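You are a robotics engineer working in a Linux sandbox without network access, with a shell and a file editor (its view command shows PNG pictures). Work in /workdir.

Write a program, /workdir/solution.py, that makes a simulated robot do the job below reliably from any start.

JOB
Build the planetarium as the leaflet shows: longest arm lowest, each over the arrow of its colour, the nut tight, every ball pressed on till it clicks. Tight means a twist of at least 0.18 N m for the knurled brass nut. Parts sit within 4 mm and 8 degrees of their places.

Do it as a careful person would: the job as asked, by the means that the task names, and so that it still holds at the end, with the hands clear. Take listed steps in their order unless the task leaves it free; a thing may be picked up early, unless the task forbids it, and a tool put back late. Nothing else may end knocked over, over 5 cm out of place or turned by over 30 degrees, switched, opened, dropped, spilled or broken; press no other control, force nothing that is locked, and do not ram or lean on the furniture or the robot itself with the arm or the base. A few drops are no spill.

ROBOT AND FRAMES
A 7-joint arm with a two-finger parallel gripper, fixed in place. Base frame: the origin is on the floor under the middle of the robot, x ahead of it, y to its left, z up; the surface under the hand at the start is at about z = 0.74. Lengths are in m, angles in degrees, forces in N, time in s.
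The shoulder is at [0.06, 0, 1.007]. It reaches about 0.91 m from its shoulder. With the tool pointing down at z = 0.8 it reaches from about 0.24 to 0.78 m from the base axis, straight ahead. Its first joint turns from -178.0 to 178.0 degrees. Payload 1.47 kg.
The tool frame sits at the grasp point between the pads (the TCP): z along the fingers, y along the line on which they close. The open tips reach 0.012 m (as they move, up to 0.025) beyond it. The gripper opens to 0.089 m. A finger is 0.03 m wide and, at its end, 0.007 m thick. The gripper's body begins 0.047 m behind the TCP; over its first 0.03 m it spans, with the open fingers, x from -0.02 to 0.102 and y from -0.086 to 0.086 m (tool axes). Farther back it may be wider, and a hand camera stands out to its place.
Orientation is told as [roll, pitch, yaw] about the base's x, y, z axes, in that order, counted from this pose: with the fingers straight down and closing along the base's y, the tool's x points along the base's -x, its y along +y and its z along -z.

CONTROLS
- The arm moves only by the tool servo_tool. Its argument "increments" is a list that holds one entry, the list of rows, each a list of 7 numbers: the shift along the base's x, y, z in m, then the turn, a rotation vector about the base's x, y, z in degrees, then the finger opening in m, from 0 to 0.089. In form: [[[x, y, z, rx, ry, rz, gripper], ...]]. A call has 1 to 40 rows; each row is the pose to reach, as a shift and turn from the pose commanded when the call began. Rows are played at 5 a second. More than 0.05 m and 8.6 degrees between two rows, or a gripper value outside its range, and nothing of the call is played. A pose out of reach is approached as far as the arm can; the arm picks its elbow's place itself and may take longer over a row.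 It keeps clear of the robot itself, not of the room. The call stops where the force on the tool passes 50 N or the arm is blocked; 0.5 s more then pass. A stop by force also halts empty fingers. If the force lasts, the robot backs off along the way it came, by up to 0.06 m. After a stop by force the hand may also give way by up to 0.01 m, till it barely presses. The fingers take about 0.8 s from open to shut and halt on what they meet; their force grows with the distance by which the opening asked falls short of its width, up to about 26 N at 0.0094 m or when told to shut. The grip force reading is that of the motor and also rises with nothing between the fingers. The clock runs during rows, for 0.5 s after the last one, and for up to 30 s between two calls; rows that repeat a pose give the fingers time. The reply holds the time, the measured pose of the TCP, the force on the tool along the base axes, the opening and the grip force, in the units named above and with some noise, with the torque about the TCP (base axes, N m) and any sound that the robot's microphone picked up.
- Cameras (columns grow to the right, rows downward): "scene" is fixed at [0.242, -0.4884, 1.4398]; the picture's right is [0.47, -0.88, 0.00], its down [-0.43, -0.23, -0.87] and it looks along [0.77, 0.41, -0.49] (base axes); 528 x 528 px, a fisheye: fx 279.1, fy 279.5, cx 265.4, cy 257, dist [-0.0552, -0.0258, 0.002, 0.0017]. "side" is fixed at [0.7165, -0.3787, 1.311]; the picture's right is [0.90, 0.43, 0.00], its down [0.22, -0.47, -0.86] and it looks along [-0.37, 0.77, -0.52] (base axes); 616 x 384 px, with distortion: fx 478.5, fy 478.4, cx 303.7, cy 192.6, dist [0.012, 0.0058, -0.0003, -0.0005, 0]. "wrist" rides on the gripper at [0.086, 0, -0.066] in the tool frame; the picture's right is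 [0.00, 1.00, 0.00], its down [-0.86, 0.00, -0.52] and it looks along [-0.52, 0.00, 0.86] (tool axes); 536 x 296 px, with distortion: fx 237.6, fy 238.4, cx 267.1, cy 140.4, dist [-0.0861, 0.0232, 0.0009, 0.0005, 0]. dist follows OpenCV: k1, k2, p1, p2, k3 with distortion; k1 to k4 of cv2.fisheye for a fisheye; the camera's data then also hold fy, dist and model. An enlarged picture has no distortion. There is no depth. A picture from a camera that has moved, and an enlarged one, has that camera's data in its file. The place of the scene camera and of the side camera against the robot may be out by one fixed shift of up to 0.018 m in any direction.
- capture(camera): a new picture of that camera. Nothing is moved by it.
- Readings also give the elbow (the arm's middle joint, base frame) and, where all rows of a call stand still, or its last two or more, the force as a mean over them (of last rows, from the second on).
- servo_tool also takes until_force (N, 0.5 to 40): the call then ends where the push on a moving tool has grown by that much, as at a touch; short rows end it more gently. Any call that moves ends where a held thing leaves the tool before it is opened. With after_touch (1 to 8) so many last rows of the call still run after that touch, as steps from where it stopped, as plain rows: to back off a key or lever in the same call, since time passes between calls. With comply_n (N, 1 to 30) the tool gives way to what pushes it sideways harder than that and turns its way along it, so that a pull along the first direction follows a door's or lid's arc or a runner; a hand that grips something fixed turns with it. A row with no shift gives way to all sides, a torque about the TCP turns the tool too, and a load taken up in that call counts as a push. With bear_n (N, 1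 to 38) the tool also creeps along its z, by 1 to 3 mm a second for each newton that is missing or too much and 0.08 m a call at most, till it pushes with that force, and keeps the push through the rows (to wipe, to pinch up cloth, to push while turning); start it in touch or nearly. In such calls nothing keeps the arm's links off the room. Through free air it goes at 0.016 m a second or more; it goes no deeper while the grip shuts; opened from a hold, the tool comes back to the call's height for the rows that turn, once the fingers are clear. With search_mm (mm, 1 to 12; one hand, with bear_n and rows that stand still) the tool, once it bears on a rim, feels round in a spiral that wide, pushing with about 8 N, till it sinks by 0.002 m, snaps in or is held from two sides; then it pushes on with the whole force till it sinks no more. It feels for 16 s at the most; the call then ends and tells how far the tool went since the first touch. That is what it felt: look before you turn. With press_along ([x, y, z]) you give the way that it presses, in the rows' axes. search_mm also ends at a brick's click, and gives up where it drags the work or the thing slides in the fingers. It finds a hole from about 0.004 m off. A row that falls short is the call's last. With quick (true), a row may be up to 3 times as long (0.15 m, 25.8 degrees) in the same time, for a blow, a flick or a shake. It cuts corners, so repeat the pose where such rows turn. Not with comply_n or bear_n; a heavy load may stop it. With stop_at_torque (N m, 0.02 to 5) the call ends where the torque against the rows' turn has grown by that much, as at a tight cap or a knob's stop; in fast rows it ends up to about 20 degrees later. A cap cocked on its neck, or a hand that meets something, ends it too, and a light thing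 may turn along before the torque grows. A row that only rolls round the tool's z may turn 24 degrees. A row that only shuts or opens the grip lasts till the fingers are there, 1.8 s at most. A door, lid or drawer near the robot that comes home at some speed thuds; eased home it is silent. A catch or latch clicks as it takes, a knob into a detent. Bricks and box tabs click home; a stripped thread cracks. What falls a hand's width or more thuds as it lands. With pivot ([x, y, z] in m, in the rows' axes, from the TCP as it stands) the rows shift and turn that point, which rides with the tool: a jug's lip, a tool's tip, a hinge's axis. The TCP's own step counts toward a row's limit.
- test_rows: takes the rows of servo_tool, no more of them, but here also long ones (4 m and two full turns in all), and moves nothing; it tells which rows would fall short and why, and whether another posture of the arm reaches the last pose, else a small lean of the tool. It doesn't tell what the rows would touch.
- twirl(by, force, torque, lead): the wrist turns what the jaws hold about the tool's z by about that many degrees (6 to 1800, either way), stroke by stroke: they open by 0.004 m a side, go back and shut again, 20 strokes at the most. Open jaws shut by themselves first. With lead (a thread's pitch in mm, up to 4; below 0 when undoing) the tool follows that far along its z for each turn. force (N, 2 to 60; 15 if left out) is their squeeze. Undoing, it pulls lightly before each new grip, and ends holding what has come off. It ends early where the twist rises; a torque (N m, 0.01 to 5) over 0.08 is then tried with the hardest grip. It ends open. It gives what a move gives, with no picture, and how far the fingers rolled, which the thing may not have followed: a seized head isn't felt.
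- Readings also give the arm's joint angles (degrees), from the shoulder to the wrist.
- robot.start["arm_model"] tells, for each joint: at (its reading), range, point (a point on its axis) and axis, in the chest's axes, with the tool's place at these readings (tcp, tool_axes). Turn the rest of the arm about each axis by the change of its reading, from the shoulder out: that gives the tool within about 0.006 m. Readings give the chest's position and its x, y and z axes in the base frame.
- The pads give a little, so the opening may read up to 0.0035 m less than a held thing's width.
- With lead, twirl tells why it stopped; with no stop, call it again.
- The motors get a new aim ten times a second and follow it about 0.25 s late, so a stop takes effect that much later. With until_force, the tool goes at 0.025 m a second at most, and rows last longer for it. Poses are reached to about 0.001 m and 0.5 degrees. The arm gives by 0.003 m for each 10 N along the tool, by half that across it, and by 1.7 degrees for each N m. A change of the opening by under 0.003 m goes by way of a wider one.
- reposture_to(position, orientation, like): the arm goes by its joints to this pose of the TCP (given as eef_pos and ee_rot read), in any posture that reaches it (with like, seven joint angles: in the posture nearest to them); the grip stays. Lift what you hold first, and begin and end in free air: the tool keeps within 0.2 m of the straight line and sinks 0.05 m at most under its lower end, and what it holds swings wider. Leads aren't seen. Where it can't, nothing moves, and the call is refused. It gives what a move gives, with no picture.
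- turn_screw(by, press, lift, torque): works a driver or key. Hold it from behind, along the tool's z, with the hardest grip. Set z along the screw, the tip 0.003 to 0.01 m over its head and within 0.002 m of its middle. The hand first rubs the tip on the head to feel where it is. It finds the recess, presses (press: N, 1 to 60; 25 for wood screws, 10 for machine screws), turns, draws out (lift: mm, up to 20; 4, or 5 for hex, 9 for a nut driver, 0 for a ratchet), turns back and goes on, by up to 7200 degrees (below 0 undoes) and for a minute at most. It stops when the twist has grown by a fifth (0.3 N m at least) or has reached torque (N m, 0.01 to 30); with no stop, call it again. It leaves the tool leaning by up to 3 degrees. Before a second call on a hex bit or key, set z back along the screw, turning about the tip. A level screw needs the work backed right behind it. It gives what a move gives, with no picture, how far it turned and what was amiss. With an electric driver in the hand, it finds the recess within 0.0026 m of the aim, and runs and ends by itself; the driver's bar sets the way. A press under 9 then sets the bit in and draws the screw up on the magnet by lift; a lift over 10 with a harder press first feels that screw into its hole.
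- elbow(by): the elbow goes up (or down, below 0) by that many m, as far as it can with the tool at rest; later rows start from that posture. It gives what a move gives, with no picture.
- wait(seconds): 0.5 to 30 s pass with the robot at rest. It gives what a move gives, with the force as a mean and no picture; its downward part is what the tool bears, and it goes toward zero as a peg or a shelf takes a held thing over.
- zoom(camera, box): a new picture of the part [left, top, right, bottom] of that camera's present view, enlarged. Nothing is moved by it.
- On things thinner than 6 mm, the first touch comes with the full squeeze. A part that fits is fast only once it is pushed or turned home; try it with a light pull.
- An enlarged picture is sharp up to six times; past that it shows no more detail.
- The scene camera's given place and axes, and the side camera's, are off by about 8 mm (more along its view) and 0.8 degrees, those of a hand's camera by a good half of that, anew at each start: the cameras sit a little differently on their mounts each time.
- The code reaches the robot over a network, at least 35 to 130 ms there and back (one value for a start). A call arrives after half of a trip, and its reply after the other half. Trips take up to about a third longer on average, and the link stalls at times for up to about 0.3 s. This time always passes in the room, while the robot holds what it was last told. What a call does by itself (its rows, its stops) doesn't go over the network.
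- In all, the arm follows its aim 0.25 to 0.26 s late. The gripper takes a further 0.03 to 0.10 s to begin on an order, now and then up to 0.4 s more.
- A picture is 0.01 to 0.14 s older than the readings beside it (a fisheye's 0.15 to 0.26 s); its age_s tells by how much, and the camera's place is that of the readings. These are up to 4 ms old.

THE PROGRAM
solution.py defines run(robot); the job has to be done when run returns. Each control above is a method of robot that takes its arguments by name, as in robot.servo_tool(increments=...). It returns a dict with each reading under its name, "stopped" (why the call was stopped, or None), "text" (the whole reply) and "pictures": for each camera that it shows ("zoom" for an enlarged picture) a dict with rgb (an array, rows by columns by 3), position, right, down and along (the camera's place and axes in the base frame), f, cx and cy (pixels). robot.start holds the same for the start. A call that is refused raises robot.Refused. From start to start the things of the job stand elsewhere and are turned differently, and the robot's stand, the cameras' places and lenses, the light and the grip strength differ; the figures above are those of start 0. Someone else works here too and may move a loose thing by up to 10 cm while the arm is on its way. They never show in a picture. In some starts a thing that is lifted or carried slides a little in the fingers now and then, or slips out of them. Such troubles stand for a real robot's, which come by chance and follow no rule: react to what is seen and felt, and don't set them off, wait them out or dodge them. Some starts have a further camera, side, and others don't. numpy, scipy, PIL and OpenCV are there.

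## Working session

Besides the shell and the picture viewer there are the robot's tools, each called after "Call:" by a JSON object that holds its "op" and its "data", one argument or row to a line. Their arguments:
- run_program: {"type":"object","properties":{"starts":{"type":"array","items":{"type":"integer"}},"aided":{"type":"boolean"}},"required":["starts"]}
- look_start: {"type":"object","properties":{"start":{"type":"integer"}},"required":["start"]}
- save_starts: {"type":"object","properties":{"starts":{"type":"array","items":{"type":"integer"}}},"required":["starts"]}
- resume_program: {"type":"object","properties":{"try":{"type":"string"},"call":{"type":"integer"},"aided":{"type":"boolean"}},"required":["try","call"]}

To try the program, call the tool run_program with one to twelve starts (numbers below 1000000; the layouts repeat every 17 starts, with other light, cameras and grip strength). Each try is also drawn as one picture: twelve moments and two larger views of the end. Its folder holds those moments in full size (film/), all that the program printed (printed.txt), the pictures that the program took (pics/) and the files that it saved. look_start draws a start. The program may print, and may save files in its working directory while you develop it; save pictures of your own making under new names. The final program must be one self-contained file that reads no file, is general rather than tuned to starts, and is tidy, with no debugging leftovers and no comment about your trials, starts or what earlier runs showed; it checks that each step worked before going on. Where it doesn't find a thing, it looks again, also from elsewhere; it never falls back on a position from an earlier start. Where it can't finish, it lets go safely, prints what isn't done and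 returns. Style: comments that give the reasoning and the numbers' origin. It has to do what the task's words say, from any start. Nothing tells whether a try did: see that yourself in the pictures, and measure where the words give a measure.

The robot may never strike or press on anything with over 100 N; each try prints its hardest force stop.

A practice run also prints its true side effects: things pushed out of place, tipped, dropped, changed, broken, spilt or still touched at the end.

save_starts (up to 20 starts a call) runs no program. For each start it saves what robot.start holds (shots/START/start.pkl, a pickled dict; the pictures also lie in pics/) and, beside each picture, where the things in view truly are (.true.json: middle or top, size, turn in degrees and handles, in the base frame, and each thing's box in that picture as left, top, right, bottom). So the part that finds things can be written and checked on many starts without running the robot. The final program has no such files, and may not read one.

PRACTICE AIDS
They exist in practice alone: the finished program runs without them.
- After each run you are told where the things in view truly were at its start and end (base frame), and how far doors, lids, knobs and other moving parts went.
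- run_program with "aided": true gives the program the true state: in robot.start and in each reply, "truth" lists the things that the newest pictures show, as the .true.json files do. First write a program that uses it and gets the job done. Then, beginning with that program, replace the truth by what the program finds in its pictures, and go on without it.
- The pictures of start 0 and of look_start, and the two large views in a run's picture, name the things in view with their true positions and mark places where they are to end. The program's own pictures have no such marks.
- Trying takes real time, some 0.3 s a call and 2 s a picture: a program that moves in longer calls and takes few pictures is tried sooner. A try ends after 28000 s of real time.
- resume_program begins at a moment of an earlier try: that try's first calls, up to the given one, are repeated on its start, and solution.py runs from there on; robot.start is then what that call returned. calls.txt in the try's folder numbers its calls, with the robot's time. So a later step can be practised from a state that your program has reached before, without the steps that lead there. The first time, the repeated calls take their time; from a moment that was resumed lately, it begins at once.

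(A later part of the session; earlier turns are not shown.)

```bash
cd /workdir; cat src/60_grasp.py src/70_job.py src/90_run.py
```

```text
# ------------------------------------------------------------------ choosing a grip

class Grasp:
    """A tool pose that takes a part where it is so wide, and what speaks against it."""

    def __init__(self, cost, tool, width):
        self.cost, self.tool, self.width, self.opening = cost, tool, width, OPEN


def approach(tool, rise, back):
    """Poses on the way out from a tool pose: straight up, then back along the fingers."""
    path = [shifted(tool, h * Z) for h in np.linspace(0, rise, int(rise / 14) + 2)]
    return path + [shifted(path[-1], -d * tool[:3, 2]) for d in (back / 2, back) if back]


class Planner(Lookout):
    """Chooses grips and the poses in which parts are brought to their places."""

    def seat(self, part):
        """The part's pose in the finished model; for a round part, any turn about z will do."""
        if isinstance(part, Arm):
            return self.chart.pose @ pose(rot(part.arrow * Z), (COLLAR + HUB * part.level) * Z)
        if isinstance(part, Nut):
            return self.chart.pose @ pose(place=(COLLAR + HUB * len(ARMS)) * Z)
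        if isinstance(part, Ring):
            return pose(place=self.seat(self.balls["yellow"])[:3, 3] - 3 * Z)
        carrier = self.carrier(part)
        T = carrier.pose if carrier.seated else self.seat(carrier)
        return pose(place=apply(T, carrier.pins[part.colour]) + part.depth * Z)

    def rise(self, part):
        """How far over its seat a part is clear of what it goes on."""
        if isinstance(part, Arm):
            return POST_TOP - COLLAR - HUB * part.level
        return 20 if isinstance(part, Ring) else 8.5 if isinstance(part, Nut) else 6

    def pinch(self, cost, point, R, width, deep, asides=(0, 5, -5, 10, -10)):
        """Grips with the tool's axes R that have the point on the pads: deep mm from their
        tips, or less (down to 2.5) where the tips would come within 1.2 mm of the ground,
        and so many mm aside from their middle line. The best two are given."""
        reach = finger_reach(width)
        tips = np.array([(x, side * (width / 2 + y), 0) for x in np.linspace(-16, 16, 5)
                         for y in (0, 5, 10, 14) for side in (-1, 1)])
        found = []
        for aside in asides:
            points = point + (tips + (-aside, 0, deep)) @ R.T
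            lack = max(0, (self.room.ground(points) + 1.2 - points[:, 2]).max()) / -R[2, 2]
            if deep - lack >= 2.5:
                found.append(Grasp(cost + abs(aside) / 10 + lack / deep,
                                   pose(R, point - R @ (aside, 0, reach - deep + lack)), width))
        return sorted(found, key=lambda grasp: grasp.cost)[:2]

    def grasps(self, part):
        """The ways to take a part as it lies."""
        T, found = part.pose, []
        yaws = np.arange(0, 360, 15)
        if isinstance(part, Arm):
            along = bearing(T[:3, 0])
            # The beam's flat sides square the arm in the hand. With the camera over the hub,
            # 47 mm from it is where the post passes between the hand's body and the camera.
            for r in (47, 55, 39, 31, 70, 96):
                for flip, lean in ((0, 0), (0, 10), (0, -10), (0, 20), (0, -20), (180, 0), (180, 15), (180, -15)):
                    if r < part.length - 4:
                        found += self.pinch(abs(r - 47) / 20 + abs(lean) / 12 + flip / 120, apply(T, (r, 0, 6)),
                                            pointing_down(along + flip, lean), 10, 5, (0, 10, -10) if lean else (0,))[:1]
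            for turn in (0, 20, -20, 180, 160, -160, 40, -40, 140, -140):
                for lean in (0, 15, -15, 30, -30, 40, -40):
                    found += self.pinch(1.2 + abs(lean) / 12 + abs(np.sin(np.radians(turn))) + (abs(turn) > 90) / 2,
                                        apply(T, (0, 0, 8)), pointing_down(along + turn, lean), 28, 6.5)
        elif isinstance(part, Ball):
            stub = -T[:3, 2]
            if 10 < tilt_of(T) < 170:
                yaws = bearing(stub) + np.array([0, 8, -8, 180, 172, 188])
            for yaw in yaws:
                for lean in range(-40, 41, 10):
                    R = pointing_down(yaw, lean)
                    found += self.pinch(abs(lean) / 80 + 3 * abs(stub @ R[:, 1]), T[:3, 3], R,
                                        2 * part.radius, min(0.5 * part.radius + 3, 10))
        else:
            radius, height = part.top
            for yaw in yaws:
                for lean in (0, 15, -15, 30, -30, 40, -40):
                    found += self.pinch(abs(lean) / 12, apply(T, 0.6 * height * Z), pointing_down(yaw, lean),
                                        2 * radius, 6, (0, 5, -5, 10, -10) if lean else (0,))
        return found

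    def rate(self, tools, width, rise, back, skip):
        """For tool poses at which the fingers close or open: a cost (infinite where it
        can't be done, there or on the approach) and the opening to use."""
        room, chain = self.room, self.hand.chain
        paths = [approach(tool, rise, back) for tool in tools]
        joints, ok = chain.solve([path[0] for path in paths] + [shifted(path[-1], 15 * Z) for path in paths])
        joints, ok = joints[:len(tools)], ok.reshape(2, -1).all(0)
        costs, openings = np.full(len(tools), np.inf), np.zeros(len(tools))
        strain = chain.strain(joints)
        for i in np.nonzero(ok)[0]:
            path = paths[i]
            shut = room.clearance(path, width, skip, tips=12, horizon=12).min()
            if shut < 1.5 or room.arm_clearance(joints[i])[0] < 10:
                continue
            for spare in (7, 4):
                wide = min(width + 2 * spare, OPEN)
                least = min(shut, room.clearance(path, wide, skip, tips=12, horizon=12).min())
                cost = strain[i] + (12 - least) ** 2 / 25 + (7 - spare) / 6
                if least >= 1.5 and cost < costs[i]:
                    costs[i], openings[i] = cost, wide
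                if least >= 12:
                    break
        return costs, openings

    def placings(self, part, grip, width):
        """(cost, seat, opening) of the best way to bring a part held like this to its seat."""
        seat = self.seat(part)
        seats = [seat] if isinstance(part, Arm) else [seat @ pose(rot(spin * Z)) for spin in range(0, 360, 15)]
        tools = [T @ inverse(grip) for T in seats]
        lean = np.degrees(np.arcsin(np.clip(tools[0][2, 0], -1, 1)))
        # The nut is turned about the tool's axis, so it has to sit on that axis.
        if tools[0][2, 2] > -0.6 or (isinstance(part, Nut) and (tools[0][2, 2] > -0.997 or abs(grip[0, 3]) > 2)):
            return np.inf, seat, OPEN
        costs, openings = self.rate(tools, width, self.rise(part) + 4, 24, [part.name])
        if isinstance(part, Ball):
            # The camera sees the stub under a ball only if the hand leans to its side.
            costs += max(0, lean + 20) / 8 + max(0, -30 - lean) / 15
        best = costs.argmin()
        return costs[best], seats[best], openings[best]

    def picks(self, part):
        """The grips that can be taken where the part lies, the best first."""
        options = self.grasps(part)
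        for width in {grasp.width for grasp in options}:
            group = [grasp for grasp in options if grasp.width == width]
            costs, openings = self.rate([grasp.tool for grasp in group], width, 27, 0, [part.name])
            for grasp, cost, opening in zip(group, costs, openings):
                grasp.cost, grasp.opening = grasp.cost + cost, opening
        # The hand must also keep off the part's own riser and beam.
        rest = [name for name in self.room.things if name != part.name]
        return sorted((grasp for grasp in options if np.isfinite(grasp.cost) and (
            not isinstance(part, Arm) or self.room.clearance(grasp.tool, grasp.opening, rest, tips=12)[0] > 2)),
            key=lambda grasp: grasp.cost)

    def plan(self, part, picks):
        """The cheapest grip that serves both to take the part and to seat it, and its cost."""
        best, known = (np.inf, None), {}
        for grasp in picks:
            if grasp.cost >= best[0]:
                break
            grip = inverse(grasp.tool) @ part.pose
            # Grips that differ only by a turn about a round part's axis are seated alike.
            key = id(grasp) if isinstance(part, Arm) else (*np.round(grip[:3, 2] * 12), round(grip[0, 3] / 4))
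            if key not in known:
                known[key] = self.placings(part, grip, grasp.width)[0]
            if grasp.cost + known[key] < best[0]:
                best = grasp.cost + known[key], grasp
        return best

    def rests(self, part, spot):
        """(cost, pose) for ways to let go of the held part at a spot, the best lying level
        or upright. A ball that can't be righted in this grip is brought nearer to it."""
        if not isinstance(part, Ball):
            lift = self.lying(part, spot)[2, 3] if not isinstance(part, Ring) else spot[2]
            return [(0, pose(rot(yaw * Z), (*spot[:2], lift))) for yaw in range(0, 360, 30)]
        found = []
        upright = np.degrees(np.arctan2(part.grip[0, 2], -part.grip[2, 2]))
        for lean in [*range(-45, 46, 5)] + [upright] * int(abs(upright) < 50):
            R = pointing_down(0, lean) @ part.grip[:3, :3]
            tilt = tilt_of(R)
            if tilt < 9:
                R, tilt = np.eye(3), 0.
            # Between upright and lying on its side, it would topple when let go.
            fall = (part.height(tilt) - part.radius) * (tilt > 0)
            found += [(tilt / 12 + fall, pose(rot(yaw * Z) @ R, spot + part.height(tilt) * Z)) for yaw in range(0, 360, 45)]
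        return found

    def parking(self, part, width):
        """The pose at which to set the held part down for a better grip, and the opening there."""
        room = self.room
        spheres = room.spheres()
        free = np.array([(norm(spheres[:, :2] - spot[:2]) - spheres[:, 3]).min() for spot in self.spots])
        out = norm((self.spots - self.hand.chain.shoulder)[:, :2])
        costs = (np.abs(out - 500) / 100) ** 2 + np.maximum(0, 110 - free) / 25 + norm(self.spots - self.hand.pose[:3, 3]) / 400
        best = (np.inf, None, None)
        for _ in range(3):
            spot, spot_cost = self.spots[costs.argmin()], costs.min()
            costs[norm(self.spots - spot) < 60] = np.inf
            rests = [(cost, T) for cost, T in self.rests(part, spot) if not isinstance(part, Arm) or self.level(moved(T, part.beads), spot)]
            tools = [T @ inverse(part.grip) for _, T in rests]
            if not rests or spot_cost > best[0]:
                continue
            # The fingertips must stay off the ground.
            rated, openings = self.rate(tools, width, 27, 0, [])
            rated += np.where(room.clearance(tools, width, horizon=1) < 0.3, np.inf, [cost for cost, _ in rests])
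            for i in np.argsort(rated)[:2]:
                if spot_cost + rated[i] < best[0]:
                    part.pose = rests[i][1]
                    total = spot_cost + rated[i] + min(self.plan(part, self.picks(part))[0], 10)
                    part.pose = None
                    log("parking", spot, spot_cost, rated[i], total, tilt_of(rests[i][1]))
                    if total < best[0]:
                        best = total, rests[i][1], openings[i]
        return best[1:]

    def level(self, spheres, spot):
        """Whether spheres lie over free ground of the spot's height."""
        spots = self.spots[self.spots[:, 2] == spot[2]]
        others = self.room.spheres()
        return (norm(spheres[:, None, :2] - spots[:, :2]).min(1).max() < 35
                and (norm(spheres[:, None, :3] - others[:, :3]) - others[:, 3]).min() > 20)


# ------------------------------------------------------------------ taking and setting down

class Handler(Planner):

    def go(self, goal, opening=None, rest=2):
        if not self.room.travel(goal, opening, rest):
            raise Trouble("the hand did not get there")

    def lower(self, goal, force, step=5, **options):
        """Down until the goal is reached or the push has grown by force. How many mm are missing."""
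        self.hand.line(goal, step, until_force=force, rest=2, **options)
        log("  lower", self.hand.pose[:3, 3] - goal[:3, 3], self.hand.force)
        return self.hand.pose[2, 3] - goal[2, 3]

    def back_off(self, height, opening=None, back=0):
        """Open the fingers, if asked, then go straight up and back along them."""
        hand = self.hand
        if opening is not None:
            hand.grip(opening)
        top = shifted(hand.aim, height * Z)
        return hand.play(paced(hand.aim, top, 16) + paced(top, shifted(top, -back * top[:3, 2]), 16))

    def holding(self):
        """The pads give by up to 3.5 mm; empty fingers close by 10 mm or more."""
        return -6 < self.hand.gap - self.width < 2.5

    def take(self, part, grasp, views):
        hand = self.hand
        before = part.pose
        self.go(shifted(grasp.tool, 45 * Z), grasp.opening)
        close = self.picture(part)
        if not (self.confirm(part, [close], 4) and self.confirm(part, views + [close])):
            raise Trouble("it is no longer there")
        tool = part.pose @ inverse(before) @ grasp.tool if isinstance(part, Arm) else shifted(grasp.tool, (part.pose - before)[:3, 3])
        tool[:3, :3] = swing(tool[:3, 2], grasp.tool[:3, 2]) @ tool[:3, :3]
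        hand.line(shifted(tool, 22 * Z), 12, rest=2)
        hand.settle(shifted(tool, 22 * Z), 0.8)
        if self.lower(tool, 5) > 3:
            self.back_off(45)
            raise Trouble("the fingers met something on the way down")
        hand.settle(tool, 0.5, 3)
        log("  at grasp", hand.pose[:3, 3] - tool[:3, 3], hand.force)
        hand.grip(max(grasp.width - 12, 0))
        log("  shut", hand.gap, hand.force)
        self.width = grasp.width
        if not self.holding():
            self.back_off(45, grasp.opening)
            raise Trouble("the fingers did not close on it")
        grip = inverse(hand.pose) @ part.pose
        # The fingers have drawn it to their middle.
        grip[1, 3] = (inverse(tool) @ part.pose)[1, 3]
        self.hold(part, grip)
        if not self.back_off(45):
            raise Trouble("it did not come up")

    def set_down(self, part):
        hand = self.hand
        self.measure_grip(part)
        T, opening = self.parking(part, self.width)
        if T is None:
            raise Trouble("there is no place to set it down")
        tool = T @ inverse(part.grip)
        self.go(shifted(tool, 30 * Z))
        hand.line(shifted(tool, 5 * Z), 12)
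        self.lower(shifted(tool, -3 * Z), 2.5, step=1)
        self.unhold(part)
        self.back_off(45, opening)

    def feel(self, part):
        """If the fingers have lost the part, it is sought where it will have fallen."""
        self.hand.wait(1)
        if part.grip is not None and not self.holding():
            self.unhold(part)
            part.pose, part.merit = self.lying(part, part.pose[:3, 3], bearing(part.pose[:3, 0])), 0.

    def fetch(self, part):
        """Take the part in a grip that can seat it, by way of other grips if need be."""
        for regrips in range(5):
            views = self.find(part)
            picks = self.picks(part)
            if not picks:
                raise Trouble("there is no room for the fingers round it")
            cost, grasp = self.plan(part, picks)
            direct = cost < picks[0].cost + 5 + 2 * regrips
            if not direct:
                grasp = min(picks, key=lambda g: g.cost + angle_between(g.tool[:3, 2], -part.pose[:3, 2]) / 12)
            log("plan", part.name, direct, cost, grasp.cost, grasp.width, grasp.opening, (inverse(grasp.tool) @ part.pose)[:3, 3], "lean", np.degrees(np.arcsin(grasp.tool[2, 0])))
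            self.take(part, grasp, views)
            if direct:
                return
            self.set_down(part)
        raise Trouble("no grip was found that could seat it")


# ------------------------------------------------------------------ the job

class Job(Handler):

    def survey(self):
        for _ in range(3):
            self.find_chart()
            if self.calibrate():
                return self.map_table()
        raise Trouble("the camera could not be measured on the star chart")

    def present(self, part):
        """Bring the held part just over its seat, measuring both on the way.
        Returns the tool pose that seats it, and the opening that will let it go."""
        hand, rise = self.hand, self.rise(part) + 4
        for _ in range(3):
            cost, seat, opening = self.placings(part, part.grip, self.width)
            if not np.isfinite(cost):
                self.set_down(part)
                raise Trouble("it can't be seated in this grip")
            planned = seat @ inverse(part.grip)
            self.go(approach(planned, rise, 24)[-1], rest=3)
            if not self.measure_grip(part):
                raise Trouble("it is not seen in the hand")
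            self.measure_model(part)
            now = self.seat(part)
            tool = (now if isinstance(part, Arm) else pose(seat[:3, :3], now[:3, 3])) @ inverse(part.grip)
            distance, angle = apart(tool, planned)
            # The way down was checked for the planned pose only.
            if distance < 7 and angle < (3 if isinstance(part, Nut) else 8):
                hand.line(shifted(tool, rise * Z), 8, rest=2)
                hand.settle(shifted(tool, rise * Z), 0.35)
                log("  over seat", hand.pose[:3, 3] - tool[:3, 3], apart(hand.pose, tool)[1])
                return tool, opening
        raise Trouble("it does not keep still in the hand")

    def withdraw(self, part, tool):
        """Lift a part that did not go home off its post or pin again, yielding sideways."""
        top = shifted(self.hand.aim, (tool[2, 3] + self.rise(part) + 6 - self.hand.aim[2, 3]) * Z)
        self.hand.line(top, 5, comply_n=2)

    def leave(self, part, opening):
        """Let go of a part on its seat, draw back and see that it stayed there."""
        self.unhold(part)
        self.back_off(self.rise(part) + 4, opening, 24)
        if not self.check(part):
            raise Trouble("it did not stay in its place")

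    def check(self, part):
        """Whether the part is seen in its place: well within the 4 mm and 8 degrees allowed."""
        self.measure_chart()
        seat = self.seat(part)
        part.pose, part.oriented = seat, True
        for attempt in range(2):
            if attempt:
                self.look_down_on(seat[:3, 3], part.top[0], [part.name, "post"], 230)
            sigma = (0.4, 0.4, 2, 1, 1, 2) if isinstance(part, Arm) else (1, 1, 2, 3, 3, 0.01)
            T, share = fit(part, seat, [self.picture(part)], sigma, 2.5, self.others(part), seat[:3, :3])
            distance, angle = apart(T, seat)
            log("check", part.name, share, (inverse(seat) @ T)[:3, 3], rotvec(seat[:3, :3].T @ T[:3, :3]))
            if share > (0.25 if attempt else 0.5) and distance < 3 and angle < 6:
                part.pose, part.seated = T if isinstance(part, Arm) else seat, True
                return True
        return False

    def thread(self, arm):
        """The hole has 0.2 mm of play a side, so the hand lets the post guide it."""
        tool, opening = self.present(arm)
        if self.lower(shifted(tool, -4 * Z), 10, comply_n=1.5) > 4 + 1.5:
            self.withdraw(arm, tool)
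            raise Trouble("it stuck on the post")
        self.leave(arm, opening)

    def screw(self, nut):
        """Set the nut on the stud and turn it till the twist is half as much again as is asked for.
        The stud stands 8.5 mm over the arms and takes some six turns; a call makes up to three."""
        hand = self.hand
        tool, _ = self.present(nut)
        if not 5 < self.lower(shifted(tool, 4 * Z), 3, step=1.5) + 4 < 10.5:
            self.withdraw(nut, tool)
            raise Trouble("it did not meet the stud")
        hold = (hand.pose - hand.pose @ nut.grip)[2, 3]
        self.unhold(nut)
        for _ in range(8):
            hand.twirl(by=1080, lead=1.25, torque=0.27)
            tight = "torque" in hand.stopped
            self.measure_chart()
            seat = self.seat(nut)
            guess = shifted(seat, np.clip(hand.pose[2, 3] - hold - 0.5 - seat[2, 3], 0, 9) * Z)
            nut.pose, share = fit(nut, guess, [self.picture(nut, 20)], (0.3, 0.3, 3, 0.1, 0.1, 0.01), 3, self.others(nut))
            height = nut.pose[2, 3] - seat[2, 3]
            log("twirled", hand.pose[:3, 3] - tool[:3, 3], hand.gap, "nut", height, share)
            if share < 0.5:
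                break
            if tight and height < 1.5:
                self.back_off(40)
                nut.pose, nut.seated = seat, True
                return
            if tight:       # it binds before it is down: ease it
                hand.twirl(by=-150, lead=-1.25)
            hand.line(pose(swing(hand.pose[:3, 2], -Z) @ hand.pose[:3, :3], seat[:3, 3] + (height + hold) * Z), 5)
        self.back_off(40, 44)
        raise Trouble("it did not screw down")

    def press(self, ball):
        """A ball snaps on at some 3 N. Rows of 1 mm keep the push from overshooting much."""
        hand = self.hand
        tool, opening = self.present(ball)
        hand.heard = ""
        missing = self.lower(shifted(tool, -7 * Z), 8, step=1) - 7
        if not hand.heard_snap() and missing > 1.5:
            log("searching")
            hand.play([hand.aim] * 2, rest=0, bear_n=10, search_mm=3, press_along=[0, 0, -1])
            log("  searched", hand.pose[:3, 3] - tool[:3, 3], hand.force)
        if not hand.heard_snap() and hand.pose[2, 3] - tool[2, 3] < 3:
            self.lower(shifted(hand.aim, -9 * Z), 14, step=1)
        if not hand.heard_snap():
            self.withdraw(ball, tool)
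            raise Trouble("it did not click")
        self.leave(ball, opening)

    def lay(self, ring):
        """The planet's round top centres the ring, which has 0.5 mm of play a side."""
        tool, opening = self.present(ring)
        if self.lower(shifted(tool, -1.5 * Z), 3, step=2, comply_n=1) > 1.5 + 5:
            self.withdraw(ring, tool)
            raise Trouble("it did not go over the planet")
        self.leave(ring, opening)

    def fit_on(self, part):
        """Fetch and seat a part. After any trouble, go on from what the fingers and the camera tell."""
        action = {Arm: self.thread, Nut: self.screw, Ball: self.press, Ring: self.lay}[type(part)]
        for attempt in range(9):
            try:
                if part.grip is not None and attempt % 3 == 0:
                    self.set_down(part)
                if part.grip is None:
                    self.fetch(part)
                    checkpoint(self, "held " + part.name)
                action(part)
                checkpoint(self, part.name)
                return
            except (Trouble, self.hand.robot.Refused) as trouble:
                print(f"{part.name}: {trouble}")
                log("TROUBLE", part.name, trouble)
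                self.feel(part)
                checkpoint(self, "trouble " + part.name)
        raise Trouble(f"the {part.name} could not be fitted")

    def finish(self):
        for part in self.parts:
            if not part.seated:
                self.fit_on(part)

    def stand_clear(self):
        """Put down whatever is held, and take the hand up and away from the model."""
        for part in self.parts:
            if part.grip is not None:
                try:
                    self.set_down(part)
                except (Trouble, self.hand.robot.Refused) as trouble:
                    print(f"{part.name}: still in the hand, as {trouble}")
        self.room.travel(self.overhead(self.azimuth(self.hand.pose[:3, 3]), height=430))


def run(robot):
    job = Job(robot)
    try:
        job.survey()
        checkpoint(job, "survey")
        job.finish()
    except (Trouble, robot.Refused) as trouble:
        print(f"Stopped, as {trouble}. Not fitted:", ", ".join(part.name for part in job.parts if not part.seated))
    else:
        print("The planetarium is built.")
    job.stand_clear()
```

```bash
cd /workdir; cat build.py dev/harness.py dev/lg.sh dev/pics.py dev/det.py dev/maps.py dev/plan0.py; ls dev runs runs/018
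```

```text
#!/usr/bin/env python3
"""build.py [final] [resume=state.pkl] [tail=file.py]"""
import glob,sys,ast,re
opt=dict((a.split('=')+[1])[:2] for a in sys.argv[1:])
src=''.join(open(f).read() for f in sorted(glob.glob('/workdir/src/*.py')))
if 'final' in opt:
    lines=src.split('\n'); drop=set()
    for n in ast.walk(ast.parse(src)):
        if isinstance(n,ast.Expr) and isinstance(n.value,ast.Call) and getattr(n.value.func,'id','') in('log','checkpoint','keep'):
            drop|=set(range(n.lineno-1,n.end_lineno))
    src='\n'.join(l for i,l in enumerate(lines) if i not in drop)
    src=re.sub(r'\n{4,}','\n\n\n',src).rstrip()+'\n'
else:
    r=glob.glob('/workdir/runs/'+opt['resume'])[0] if 'resume' in opt else None
    src+='\nRESUME=%r\n'%r+'def resume(job): job.finish()\n'
    if 'tail' in opt: src+=open(opt['tail']).read()
    src+=open('/workdir/dev/harness.py').read()
    open('/workdir/dev/sol.py','w').write(src)
    if r: print(r)
compile(src,'solution.py','exec')
if 'offline' not in opt: open('/workdir/solution.py','w').write(src)

# ====================== dev harness (never in the final build)
import pickle as _pk, time as _time, os as _os, traceback as _tb, sys as _sys, io as _io
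np.set_printoptions(precision=2, suppress=True, linewidth=200)
_DEV = dict(n=0, out=None, clock=0, t0=_time.time())
def log(*a):
    f = _DEV['out'] or _sys.stdout
    print('[%d %.0fs]' % (_DEV['n'], _DEV['clock']), *[round(float(x), 2) if isinstance(x, (float, np.floating)) else x for x in a], file=f, flush=True)
class _P(_pk.Pickler):
    def persistent_id(self, o):
        if isinstance(o, _Proxy): return ('robot',)
        if isinstance(o, type) and globals().get(o.__name__) is o and o.__module__ == _P.__module__: return ('cls', o.__name__)
    def reducer_override(self, o):
        if isinstance(o, Part) or (type(o).__module__ == _P.__module__ and not isinstance(o, type) and not callable(o)):
            return (_mk_new(), (type(o),), o.__dict__)
        return NotImplemented
def _mk_new():
    import copyreg
    return copyreg._reconstructor if False else object.__new__
def load_state(path, robot=None):
    class U(_pk.Unpickler):
        def persistent_load(self, p): return robot if p[0] == 'robot' else globals()[p[1]]
    return U(open(path, 'rb')).load()
def checkpoint(job, name):
    if _DEV.get('replay'): return
    with open('state_%04d_%s.pkl' % (_DEV['n'], name.replace(' ', '_')), 'wb') as f: _P(f).dump(job)
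def keep(job, views):
    if _DEV.get('replay'): return
    job.views = views; checkpoint(job, 'views'); del job.views
class _Proxy:
    def __init__(s, robot):
        s._r = robot; s.start = robot.start; s.Refused = robot.Refused; s._f = open('log.pkl', 'wb'); s._w('start', {}, robot.start)
    def _w(s, name, k, d):
        if isinstance(d, dict) and 'pictures' in d:
            d = dict(d, pictures={c: dict(p, rgb=cv2.imencode('.png', p['rgb'], [cv2.IMWRITE_PNG_COMPRESSION, 1])[1]) for c, p in d['pictures'].items()})
        _pk.dump((_DEV['n'], name, k, d), s._f); s._f.flush()
    def __getattr__(s, name):
        if name.startswith('_'): raise AttributeError(name)
        def call(**k):
            try: d = getattr(s._r, name)(**k)
            except s.Refused as e:
                log('REFUSED', name, e); s._w(name, k, str(e)); raise
            _DEV['n'] += 1; _DEV['clock'] = d.get('clock', _DEV['clock']); s._w(name, k, d)
            if 'eef_pos' in d:
                extra = [l for l in d['text'].split('\n') if l.split(':')[0] not in ('clock','eef_pos','ee_rot','force','mean force','ft_torque','finger_gap','grip_force','joint angles','elbow','chest position','chest axes',"joints allow a turn about the tool's z of")]
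                if extra: log('  <%s>' % name, ' '.join(extra)[:330])
            return d
        return call
def read_log(path):
    f = open(path, 'rb')
    while True:
        try: n, name, k, d = _pk.load(f)
        except EOFError: return
        if isinstance(d, dict):
            for p in d.get('pictures', {}).values(): p['rgb'] = cv2.imdecode(p['rgb'], 1)
        yield n, name, k, d
class Replay(_Proxy):
    class Refused(Exception): pass
    class End(BaseException): pass
    def __init__(s, folder, after=0):
        s._it = read_log(folder + '/log.pkl'); n, _, _, s.start = next(s._it); _DEV['replay'] = True
        while n < after: n = next(s._it)[0]
        _DEV['n'] = n; s._peek = None
    def __getattr__(s, name):
        if name.startswith('_'): raise AttributeError(name)
        def call(**k):
            while True:
                item = s._peek or next(s._it, None); s._peek = None
                if item is None: raise s.End()
                n, nm, _, d = item
                if nm == name: break
                if name == 'test_rows': s._peek = item; return dict(text='', stopped=None)
                if name != 'zoom' and nm == 'zoom': log('replay: no', name, 'here'); s._peek = item; return s._last
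                log('replay: skipping', nm, 'for', name)
                if isinstance(d, dict) and 'eef_pos' in d: s._last = d
            _DEV['n'] = n
            if isinstance(d, str): raise s.Refused(d)
            if 'eef_pos' in d: s._last = d; _DEV['clock'] = d['clock']
            return d
        return call
_plain_run = run
def run(robot):
    _DEV['out'] = open('out.txt', 'w')
    if RESUME: _DEV['n'] = int(_os.path.basename(RESUME).split('_')[1])
    p = _Proxy(robot)
    try:
        if RESUME: resume(load_state(RESUME, p))
        else: _plain_run(p)
    except Exception:
        log(_tb.format_exc()); print(_tb.format_exc()[-700:])
    log('end; real', _time.time() - _DEV['t0'])
#!/bin/bash
# lg.sh RUN FROM TO [maxlines]
awk -v a=$2 -v b=$3 '{n=substr($1,2)+0; if(substr($1,1,1)!="[" || (n>=a && n<=b)) print}' /workdir/runs/$1/out.txt | grep -v -e ' cand ' -e reposture -e 'at grasp' -e 'fingers rolled' | sed 's/; the commanded pose.*//; s/the force on the tool changed by as much as was asked/force/; s/<servo_tool> //; s/  */ /g; s/\[ /[/g; s/ \]/]/g' | cut -c1-${5:-200} | head -${4:-60}
"""pics.py cols scale RUN:call[,call] ... : the program's zoom pictures by call number"""
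from sol import *
from mont import mont
import sys
ims=[]
for a in sys.argv[3:]:
    run,ns=a.split(':'); ns=list(map(int,ns.split(',')))
    f=open(f'/workdir/runs/{run}/log.pkl','rb'); import pickle
    while True:
        try: n,name,k,d=pickle.load(f)
        except EOFError: break
        if n in ns and name=='zoom':
            im=cv2.imdecode(d['pictures']['zoom']['rgb'],1)[...,::-1]; im=(255*(im/255.)**.8).astype(np.uint8).copy()
            cv2.putText(im,run[9:]+' '+str(n),(3,16),0,.6,(0,255,255),1); ims.append(im)
        if n>max(ns): break
mont(ims,int(sys.argv[1]),'/workdir/v/a.png',float(sys.argv[2]))
from maps import *
from truth import truth
import sol,sys,time
for s in map(int,sys.argv[1:]):
    L=[]; sol.log=lambda *a:L.append(a)
    t=time.time(); sc=mapped(s); print(s,'%.0fs'%(time.time()-t),end=' '); m=sc.merge(sc.views); T=truth(s); im=rgb_of(m)
    for u in m.pixels(sc.spots).astype(int): im[u[1]:u[1]+2,u[0]:u[0]+2]=(0,255,0)
    alt={p.name:[round(float(a[2]),2) for a in L if isinstance(a[0],str) and a[0]=='lead' and a[1]==p.name] for p in sc.parts}; out=[]
    for p in sc.parts:
        t=T.get(p.name.replace(' arm',' planet arm').replace('ring','flat planet ring'))
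        if p.pose is None: out.append('MISSING %s'%p.name); continue
        c=apply(p.pose,((p.length-9)/2,10*(p.colour=='green'),0)) if isinstance(p,Arm) else p.pose[:3,3]
        e=norm(c[:2]-1000*np.array(t['centre'][:2])) if t else 0
        if e>3 or p.merit<.45 or max(alt[p.name]+[0])>p.merit-.15: out.append('%s%s e%.0f %.2f%s'%(p.name[:3],p.name.partition(' ')[2][:1].upper(),e,p.merit,alt[p.name][:1] or ''))
        u=m.pixels(p.pose[:3,3]).round().astype(int); cv2.circle(im,tuple(map(int,u)),int(p.top[0]/m.scale+4),(255,0,255),1)
    im=im[::-1].copy()
    for p in sc.parts:
        if p.pose is not None: u=m.pixels(p.pose[:3,3]).round().astype(int); cv2.putText(im,p.name[:6],(int(u[0])+12,int(len(im)-u[1])-8),0,.4,(0,255,255),1)
    cv2.imwrite(f'../v/det{s}.png',im); print('  ',' | '.join(out))
from sol import *
import glob
def fresh(sc):
    sc.__class__=Job
    sc.arms={c:Arm(c) for c in ARMS}; sc.balls={c:Ball(c) for c in RADIUS}; sc.nut,sc.ring=Nut(),Ring()
    sc.parts = [*sc.arms.values(), sc.nut, *sc.balls.values(), sc.ring]
    sc.room.things = {thing.name: thing for thing in [sc.chart, sc.post] + sc.parts}; sc.room.trays=[]
    return sc
def scene_of(s):
    return fresh(load_state(sorted(glob.glob(f'/workdir/runs/*_start{s}/state*views*'))[-1]))
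def mapped(s):
    sc=scene_of(s); sc.sweep=lambda *a,**k:sc.views; _DEV['replay']=True; sc.map_table(); del sc.sweep; return sc
from sol import _DEV
def rgb_of(m):
    t=m.tones; tot=np.exp(t[...,2]/8)/100
    return np.clip(np.dstack([t[...,1]*tot,(100-t[...,0]-t[...,1])*tot,t[...,0]*tot]),0,255).astype(np.uint8)
from maps import *
import sol,sys,time
L=sol.log
for s in map(int,sys.argv[1:]):
    sol.log=lambda *a:None
    sc=mapped(s); sol.log=L
    for p in sc.parts:
        if p.pose is None: print(p.name,'missing'); p.pose=sc.seat(p); p.seated=True; continue
        t=time.time(); ps=sc.picks(p); t1=time.time()-t; c,g=sc.plan(p,ps)
        print('%-14s r%.0f picks %d %.1fs %.1fs cost %.1f'%(p.name,norm((p.pose[:3,3]-sc.hand.chain.shoulder)[:2]),len(ps),t1,time.time()-t,c),*(() if g is None else (round(g.cost,1),g.width,g.opening,(inverse(g.tool)@p.pose)[:3,3],'lean %.0f'%np.degrees(np.arcsin(g.tool[2,0])))))
        p.pose=sc.seat(p); p.seated=True
dev:
__pycache__
balls.py
cal0.py
det.py
harness.py
lg.sh
maps.py
meas.py
mont.py
pics.py
plan0.py
plan1.py
show.py
sol.py
t.py
t2.py
tail.py
truth.py
x0.py

runs:
002_start1
003_start16
004_start8
005_start8
006_start8
007_start8
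008_start8
009_start10
010_start25
010_start30
011_start42
011_start47
012_start17
012_start18
012_start19
012_start20
012_start21
012_start22
012_start23
012_start24
012_start26
013_start17
013_start18
013_start23
014_start23
015_start19
015_start20
015_start21
015_start22
015_start24
015_start25
015_start27
016_start18
017_start18
018_start28
018_start29
018_start31
018_start32
018_start33
018_start43
018_start64ls: cannot access 'runs/018': No such file or directory
```

```bash
cd /workdir; for s in 28 31 32 33 64; do echo "== $s"; grep -E "\] (grip|TROUBLE)|left the tool" runs/018_start$s/out.txt | sed 's/; the commanded pose.*//; s/  */ /g; s/\[ /[/g; s/ \]/]/g' | grep -E " arm|left" | awk '{ if ($3=="grip") print $1,$2,$4,$6,$10,$11,$12,$13,$14,$15; else print substr($0,1,90)}' | head -14; done
```

```text
== 28
[92 111s] blue 0.93 [-0.06 0.49 0.99] [0.07 0.31 0.02]
[122 154s] teal 0.93 [0.41 0.52 0.94] [0.18 0.18 0.22]
[146 188s] yellow 0.99 [0.36 0.48 0.69] [-0. 0.29 0.28]
[177 233s] orange 0.97 [0.19 0.54 0.33] [0.12 0.46 0.06]
[201 271s] red 0.94 [-0.28 0.47 -0.79] [0.11 0.32 -0.03]
[229 311s] green 0.95 [-1.43 0.46 1.34] [0.12 0.27 -2.24]
[239 322s] TROUBLE green arm it stuck on the post
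[243 326s] green 0.97 [-0.15 0.06 0.21] [0.02 0.03 -0.57]
[272 368s] white 0.97 [0.54 0.54 3.87] [0.11 -0.6 -0.18]
[302 415s] brown 0.99 [-0.38 0.54 0.93] [-0.01 0.15 -0.03]
== 31
[99 126s] blue 0.93 [-0.14 0.34 0.46] [0.17 0.27 -0.]
[129 170s] teal 0.96 [0. 0.29 0.58] [-0.1 0.29 -0.41]
[156 209s] <reposture_to> heard: thud stopped: the held thing left the tool
[156 209s] TROUBLE yellow arm the hand did not get there
[173 231s] yellow 0.95 [-0.3 0.33 2.25] [-0.01 0. -0.14]
[204 272s] orange 0.95 [0.31 0.37 0.71] [0. 0.39 0.03]
[226 310s] red 0.89 [-0.45 0.35 8.03] [-0.03 -0.42 0.12]
[229 312s] <servo_tool> stopped in row 5: the held thing left the tool
[229 312s] TROUBLE red arm the hand did not get there
[334 381s] TROUBLE red arm it was not found
[423 441s] TROUBLE red arm it was not found
[512 501s] TROUBLE red arm it was not found
[601 560s] TROUBLE red arm it was not found
[690 620s] TROUBLE red arm it was not found
== 32
[92 113s] blue 0.93 [-0.14 0.29 0.43] [0.11 0.16 0.31]
[120 154s] teal 0.96 [0.61 0.32 0.41] [-0.05 0.3 -0.08]
[150 196s] yellow 0.98 [-0.68 0.25 -0.53] [-0.05 0.16 0.29]
[172 229s] <reposture_to> heard: thud, thud stopped: the held thing left the tool
[172 229s] TROUBLE orange arm the hand did not get there
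[290 317s] TROUBLE orange arm it was not found
[388 391s] TROUBLE orange arm it was not found
[491 473s] TROUBLE orange arm it was not found
[604 564s] TROUBLE orange arm it was not found
[711 645s] TROUBLE orange arm it was not found
[817 728s] TROUBLE orange arm it was not found
[920 805s] TROUBLE orange arm it was not found
[1018 882s] TROUBLE orange arm it was not found
== 33
[91 125s] blue 0.91 [-0.65 0.26 2.08] [0.01 0.74 0.08]
[114 167s] teal 0.97 [-0.59 0.44 1.09] [0.15 0.32 0.04]
[143 213s] yellow 0.95 [-0.17 0.43 3.34] [0.06 0.44 -0.02]
[172 259s] orange 0.97 [-0.45 0.38 0.56] [0.04 0.37 0.04]
[182 272s] TROUBLE orange arm it stuck on the post
[186 276s] orange 0.18 [-0.64 0.13 -1.01] [0.01 0.04 -0.]
[186 276s] TROUBLE orange arm it is not seen in the hand
[190 279s] orange 0.18 [-0.69 0.21 -0.92] [0.02 0.03 -0.02]
[190 279s] TROUBLE orange arm it is not seen in the hand
[192 281s] orange 0.18 [-0.64 0.06 -1.01] [0. 0.04 0.04]
[217 325s] orange 0.89 [-0.43 0.35 1.83] [0.17 0.26 0.08]
[227 337s] TROUBLE orange arm it stuck on the post
[231 341s] orange 0.78 [-0.16 -0.03 -2.55] [-0. 0.23 0.05]
[235 347s] TROUBLE orange arm it stuck on the post
== 64
[85 106s] blue 1.0 [-2.17 0.1 2.2] [-0.02 0.21 -0.11]
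[106 162s] blue 0.85 [0.63 0.02 0.01] [0.14 -0.06 0.53]
[137 207s] teal 0.0 [0. 0. 0.] [0. 0. 0.]
[137 207s] TROUBLE teal arm it is not seen in the hand
[141 210s] teal 0.0 [0. 0. 0.] [0. 0. 0.]
[141 210s] TROUBLE teal arm it is not seen in the hand
[145 213s] teal 0.0 [0. 0. 0.] [0. 0. 0.]
[145 213s] TROUBLE teal arm it is not seen in the hand
[147 215s] teal 0.0 [0. 0. 0.] [0. 0. 0.]
[170 275s] teal 0.0 [0. 0. 0.] [0. 0. 0.]
[170 275s] TROUBLE teal arm it is not seen in the hand
[174 278s] teal 0.0 [0. 0. 0.] [0. 0. 0.]
[174 278s] TROUBLE teal arm it is not seen in the hand
[178 282s] teal 0.0 [0. 0. 0.] [0. 0. 0.]
```

View /workdir/start0/pics/000_side.png

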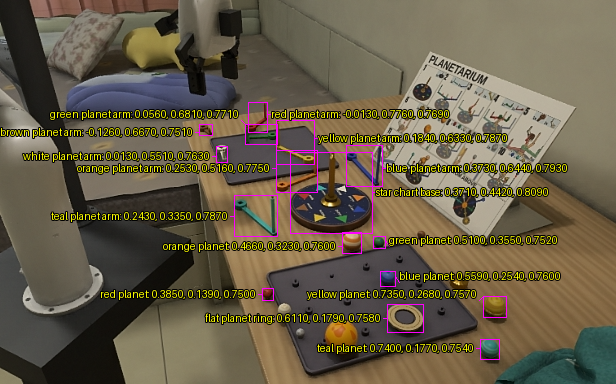

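```bash
cd /workdir; grep -E "orient sun" runs/018_start28/out.txt | head -8; N=$(grep -E "orient sun" runs/018_start28/out.txt | head -4 | sed 's/^\[//; s/ .*//' | paste -sd,); cd dev; python3 pics.py 2 0.7 018_start28:$N; cat tail.py; cat mont.py
```

```text
[353 635s] orient sun 0.88 spare -4.69 tilt 42.46 -75.62 evidence 3.35
[356 644s] orient sun 0.83 spare -4.72 tilt 43.51 53.07 evidence 7.1
[360 656s] orient sun 0.8 spare -4.75 tilt 43.51 53.07 evidence 7.32
[363 664s] orient sun 0.73 spare -4.73 tilt 44.07 54.86 evidence 6.65
[371 677s] orient sun 0.91 spare -4.55 tilt 55.25 9.21 evidence 3.79
[375 686s] orient sun 0.75 spare -4.56 tilt 41.07 53.59 evidence 5.34
[378 694s] orient sun 0.71 spare -4.53 tilt 44.07 54.86 evidence 6.79
[382 704s] orient sun 0.7 spare -4.54 tilt 44.07 54.86 evidence 6.64
def resume(job):
    import glob
    old=load_state(glob.glob('/workdir/runs/013_start18/state*views*')[0])
    sc=job; sc.__class__=Job
    sc.arms={c:Arm(c) for c in ARMS}; sc.balls={c:Ball(c) for c in RADIUS}; sc.nut,sc.ring=Nut(),Ring()
    sc.parts = [*sc.arms.values(), sc.nut, *sc.balls.values(), sc.ring]
    sc.room.things = {thing.name: thing for thing in [sc.chart, sc.post] + sc.parts}; sc.room.trays=[]
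    sc.sweep=lambda *a,**k:old.views; _DEV['replay']=True; sc.map_table(); del sc.sweep; _DEV['replay']=False
    for a in sc.arms.values(): a.pose,a.seated=sc.seat(a),True
    self=job; nut=job.nut; h=job.hand
    job.fetch(nut)
    tool, opening = self.present(nut, (2, 0.5, 2, 0.5, 0.5, 0.01))
    self.lower(tool, 3)
    self.unhold(nut)
    for k in range(7):
        h.note(h.robot.twirl(by=1080, lead=1.25, torque=0.25)); h.aim=h.pose.copy(); text=h.text; st=h.stopped
        nut.pose=self.seat(nut); nut.pose[2,3]+=max(0,h.pose[2,3]-tool[2,3])
        nut.pose,sh=fit(nut,nut.pose,[self.picture(nut,20)],(.2,.2,4,.1,.1,.01),4)
        self.measure_chart()
        log("twirled", h.pose[:3, 3] - tool[:3, 3], h.gap, h.force, 'nut', nut.pose[2,3]-self.seat(nut)[2,3], sh, st)
        if st or not text.strip().split('\n')[-1].startswith('strokes') or 'stop' in text: break
    nut.seated=True; nut.pose=self.seat(nut)
    self.back_off(40)
    checkpoint(job,'nut')
    wide=self.look_down_on(self.chart.pose[:3,3]+100*Z,10,[p.name for p in self.parts if p.seated]+['post'],300)
    for a in self.arms.values(): self.measure_arm(a,[self.camera.frame(apply(a.pose,a.beads[:,:3]),8)])
    for c in ('sun','red','green','blue'):
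        ball=self.balls[c]
        try:
            self.fetch(ball); checkpoint(job,'held '+c)
            tool,opening=self.present(ball,(2,.5,2,3,3,.01))
            self.camera.frame(self.seat(ball)[:3,3]-ball.depth*Z,20)
            h.line(shifted(tool,7*Z),5,rest=2)
            for z in np.arange(6,-9,-1.):
                h.line(shifted(tool,z*Z),5,rest=3)
                log('  step',z,h.pose[:3,3]-tool[:3,3],h.force)
                if z==4: self.camera.frame(self.seat(ball)[:3,3]-ball.depth*Z,20)
                if 'click' in h.text or h.force[2]>22: break
            self.camera.frame(self.seat(ball)[:3,3]-ball.depth*Z,20)
            self.unhold(ball); ball.seated=True; ball.pose=self.seat(ball)
            self.back_off(0,opening,35); self.measure_chart(); self.picture(ball,15)
            checkpoint(job,c)
        except Trouble as e: log('TROUBLE',e); break
import sys,cv2,glob,numpy as np
def mont(ims,cols,out,scale=1):
    H=max(i.shape[0] for i in ims); W=max(i.shape[1] for i in ims)
    ims=[cv2.copyMakeBorder(i,0,H-i.shape[0],0,W-i.shape[1],cv2.BORDER_CONSTANT) for i in ims]
    while len(ims)%cols: ims.append(np.zeros_like(ims[0]))
    m=np.vstack([np.hstack(ims[i:i+cols]) for i in range(0,len(ims),cols)])
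    if scale!=1: m=cv2.resize(m,None,fx=scale,fy=scale,interpolation=cv2.INTER_AREA if scale<1 else cv2.INTER_CUBIC)
    cv2.imwrite(out,m)
if __name__=='__main__':
    run=sorted(glob.glob(f'/workdir/runs/{sys.argv[1]}*'))[-1]; cols=int(sys.argv[2]); ims=[]
    fs=sorted(glob.glob(run+'/pics/*.png'),key=lambda f:int(f.split('/')[-1].split('_')[0])); gain=1; scale=1
    for a in sys.argv[3:]:
        if a[0]=='g': gain=float(a[1:]); continue
        if a[0]=='s': scale=float(a[1:]); continue
        lo,hi=(a.split('-')*2)[:2]
        for f in fs:
            n=int(f.split('/')[-1].split('_')[0])
            if int(lo)<=n<=int(hi):
                im=cv2.imread(f)
                if gain!=1: im=(255*(im/255.)**(1/gain)).astype(np.uint8)
                cv2.putText(im,str(n),(3,14),0,.5,(0,255,255),1); ims.append(im)
    mont(ims,cols,'/workdir/v/a.png',scale)
```

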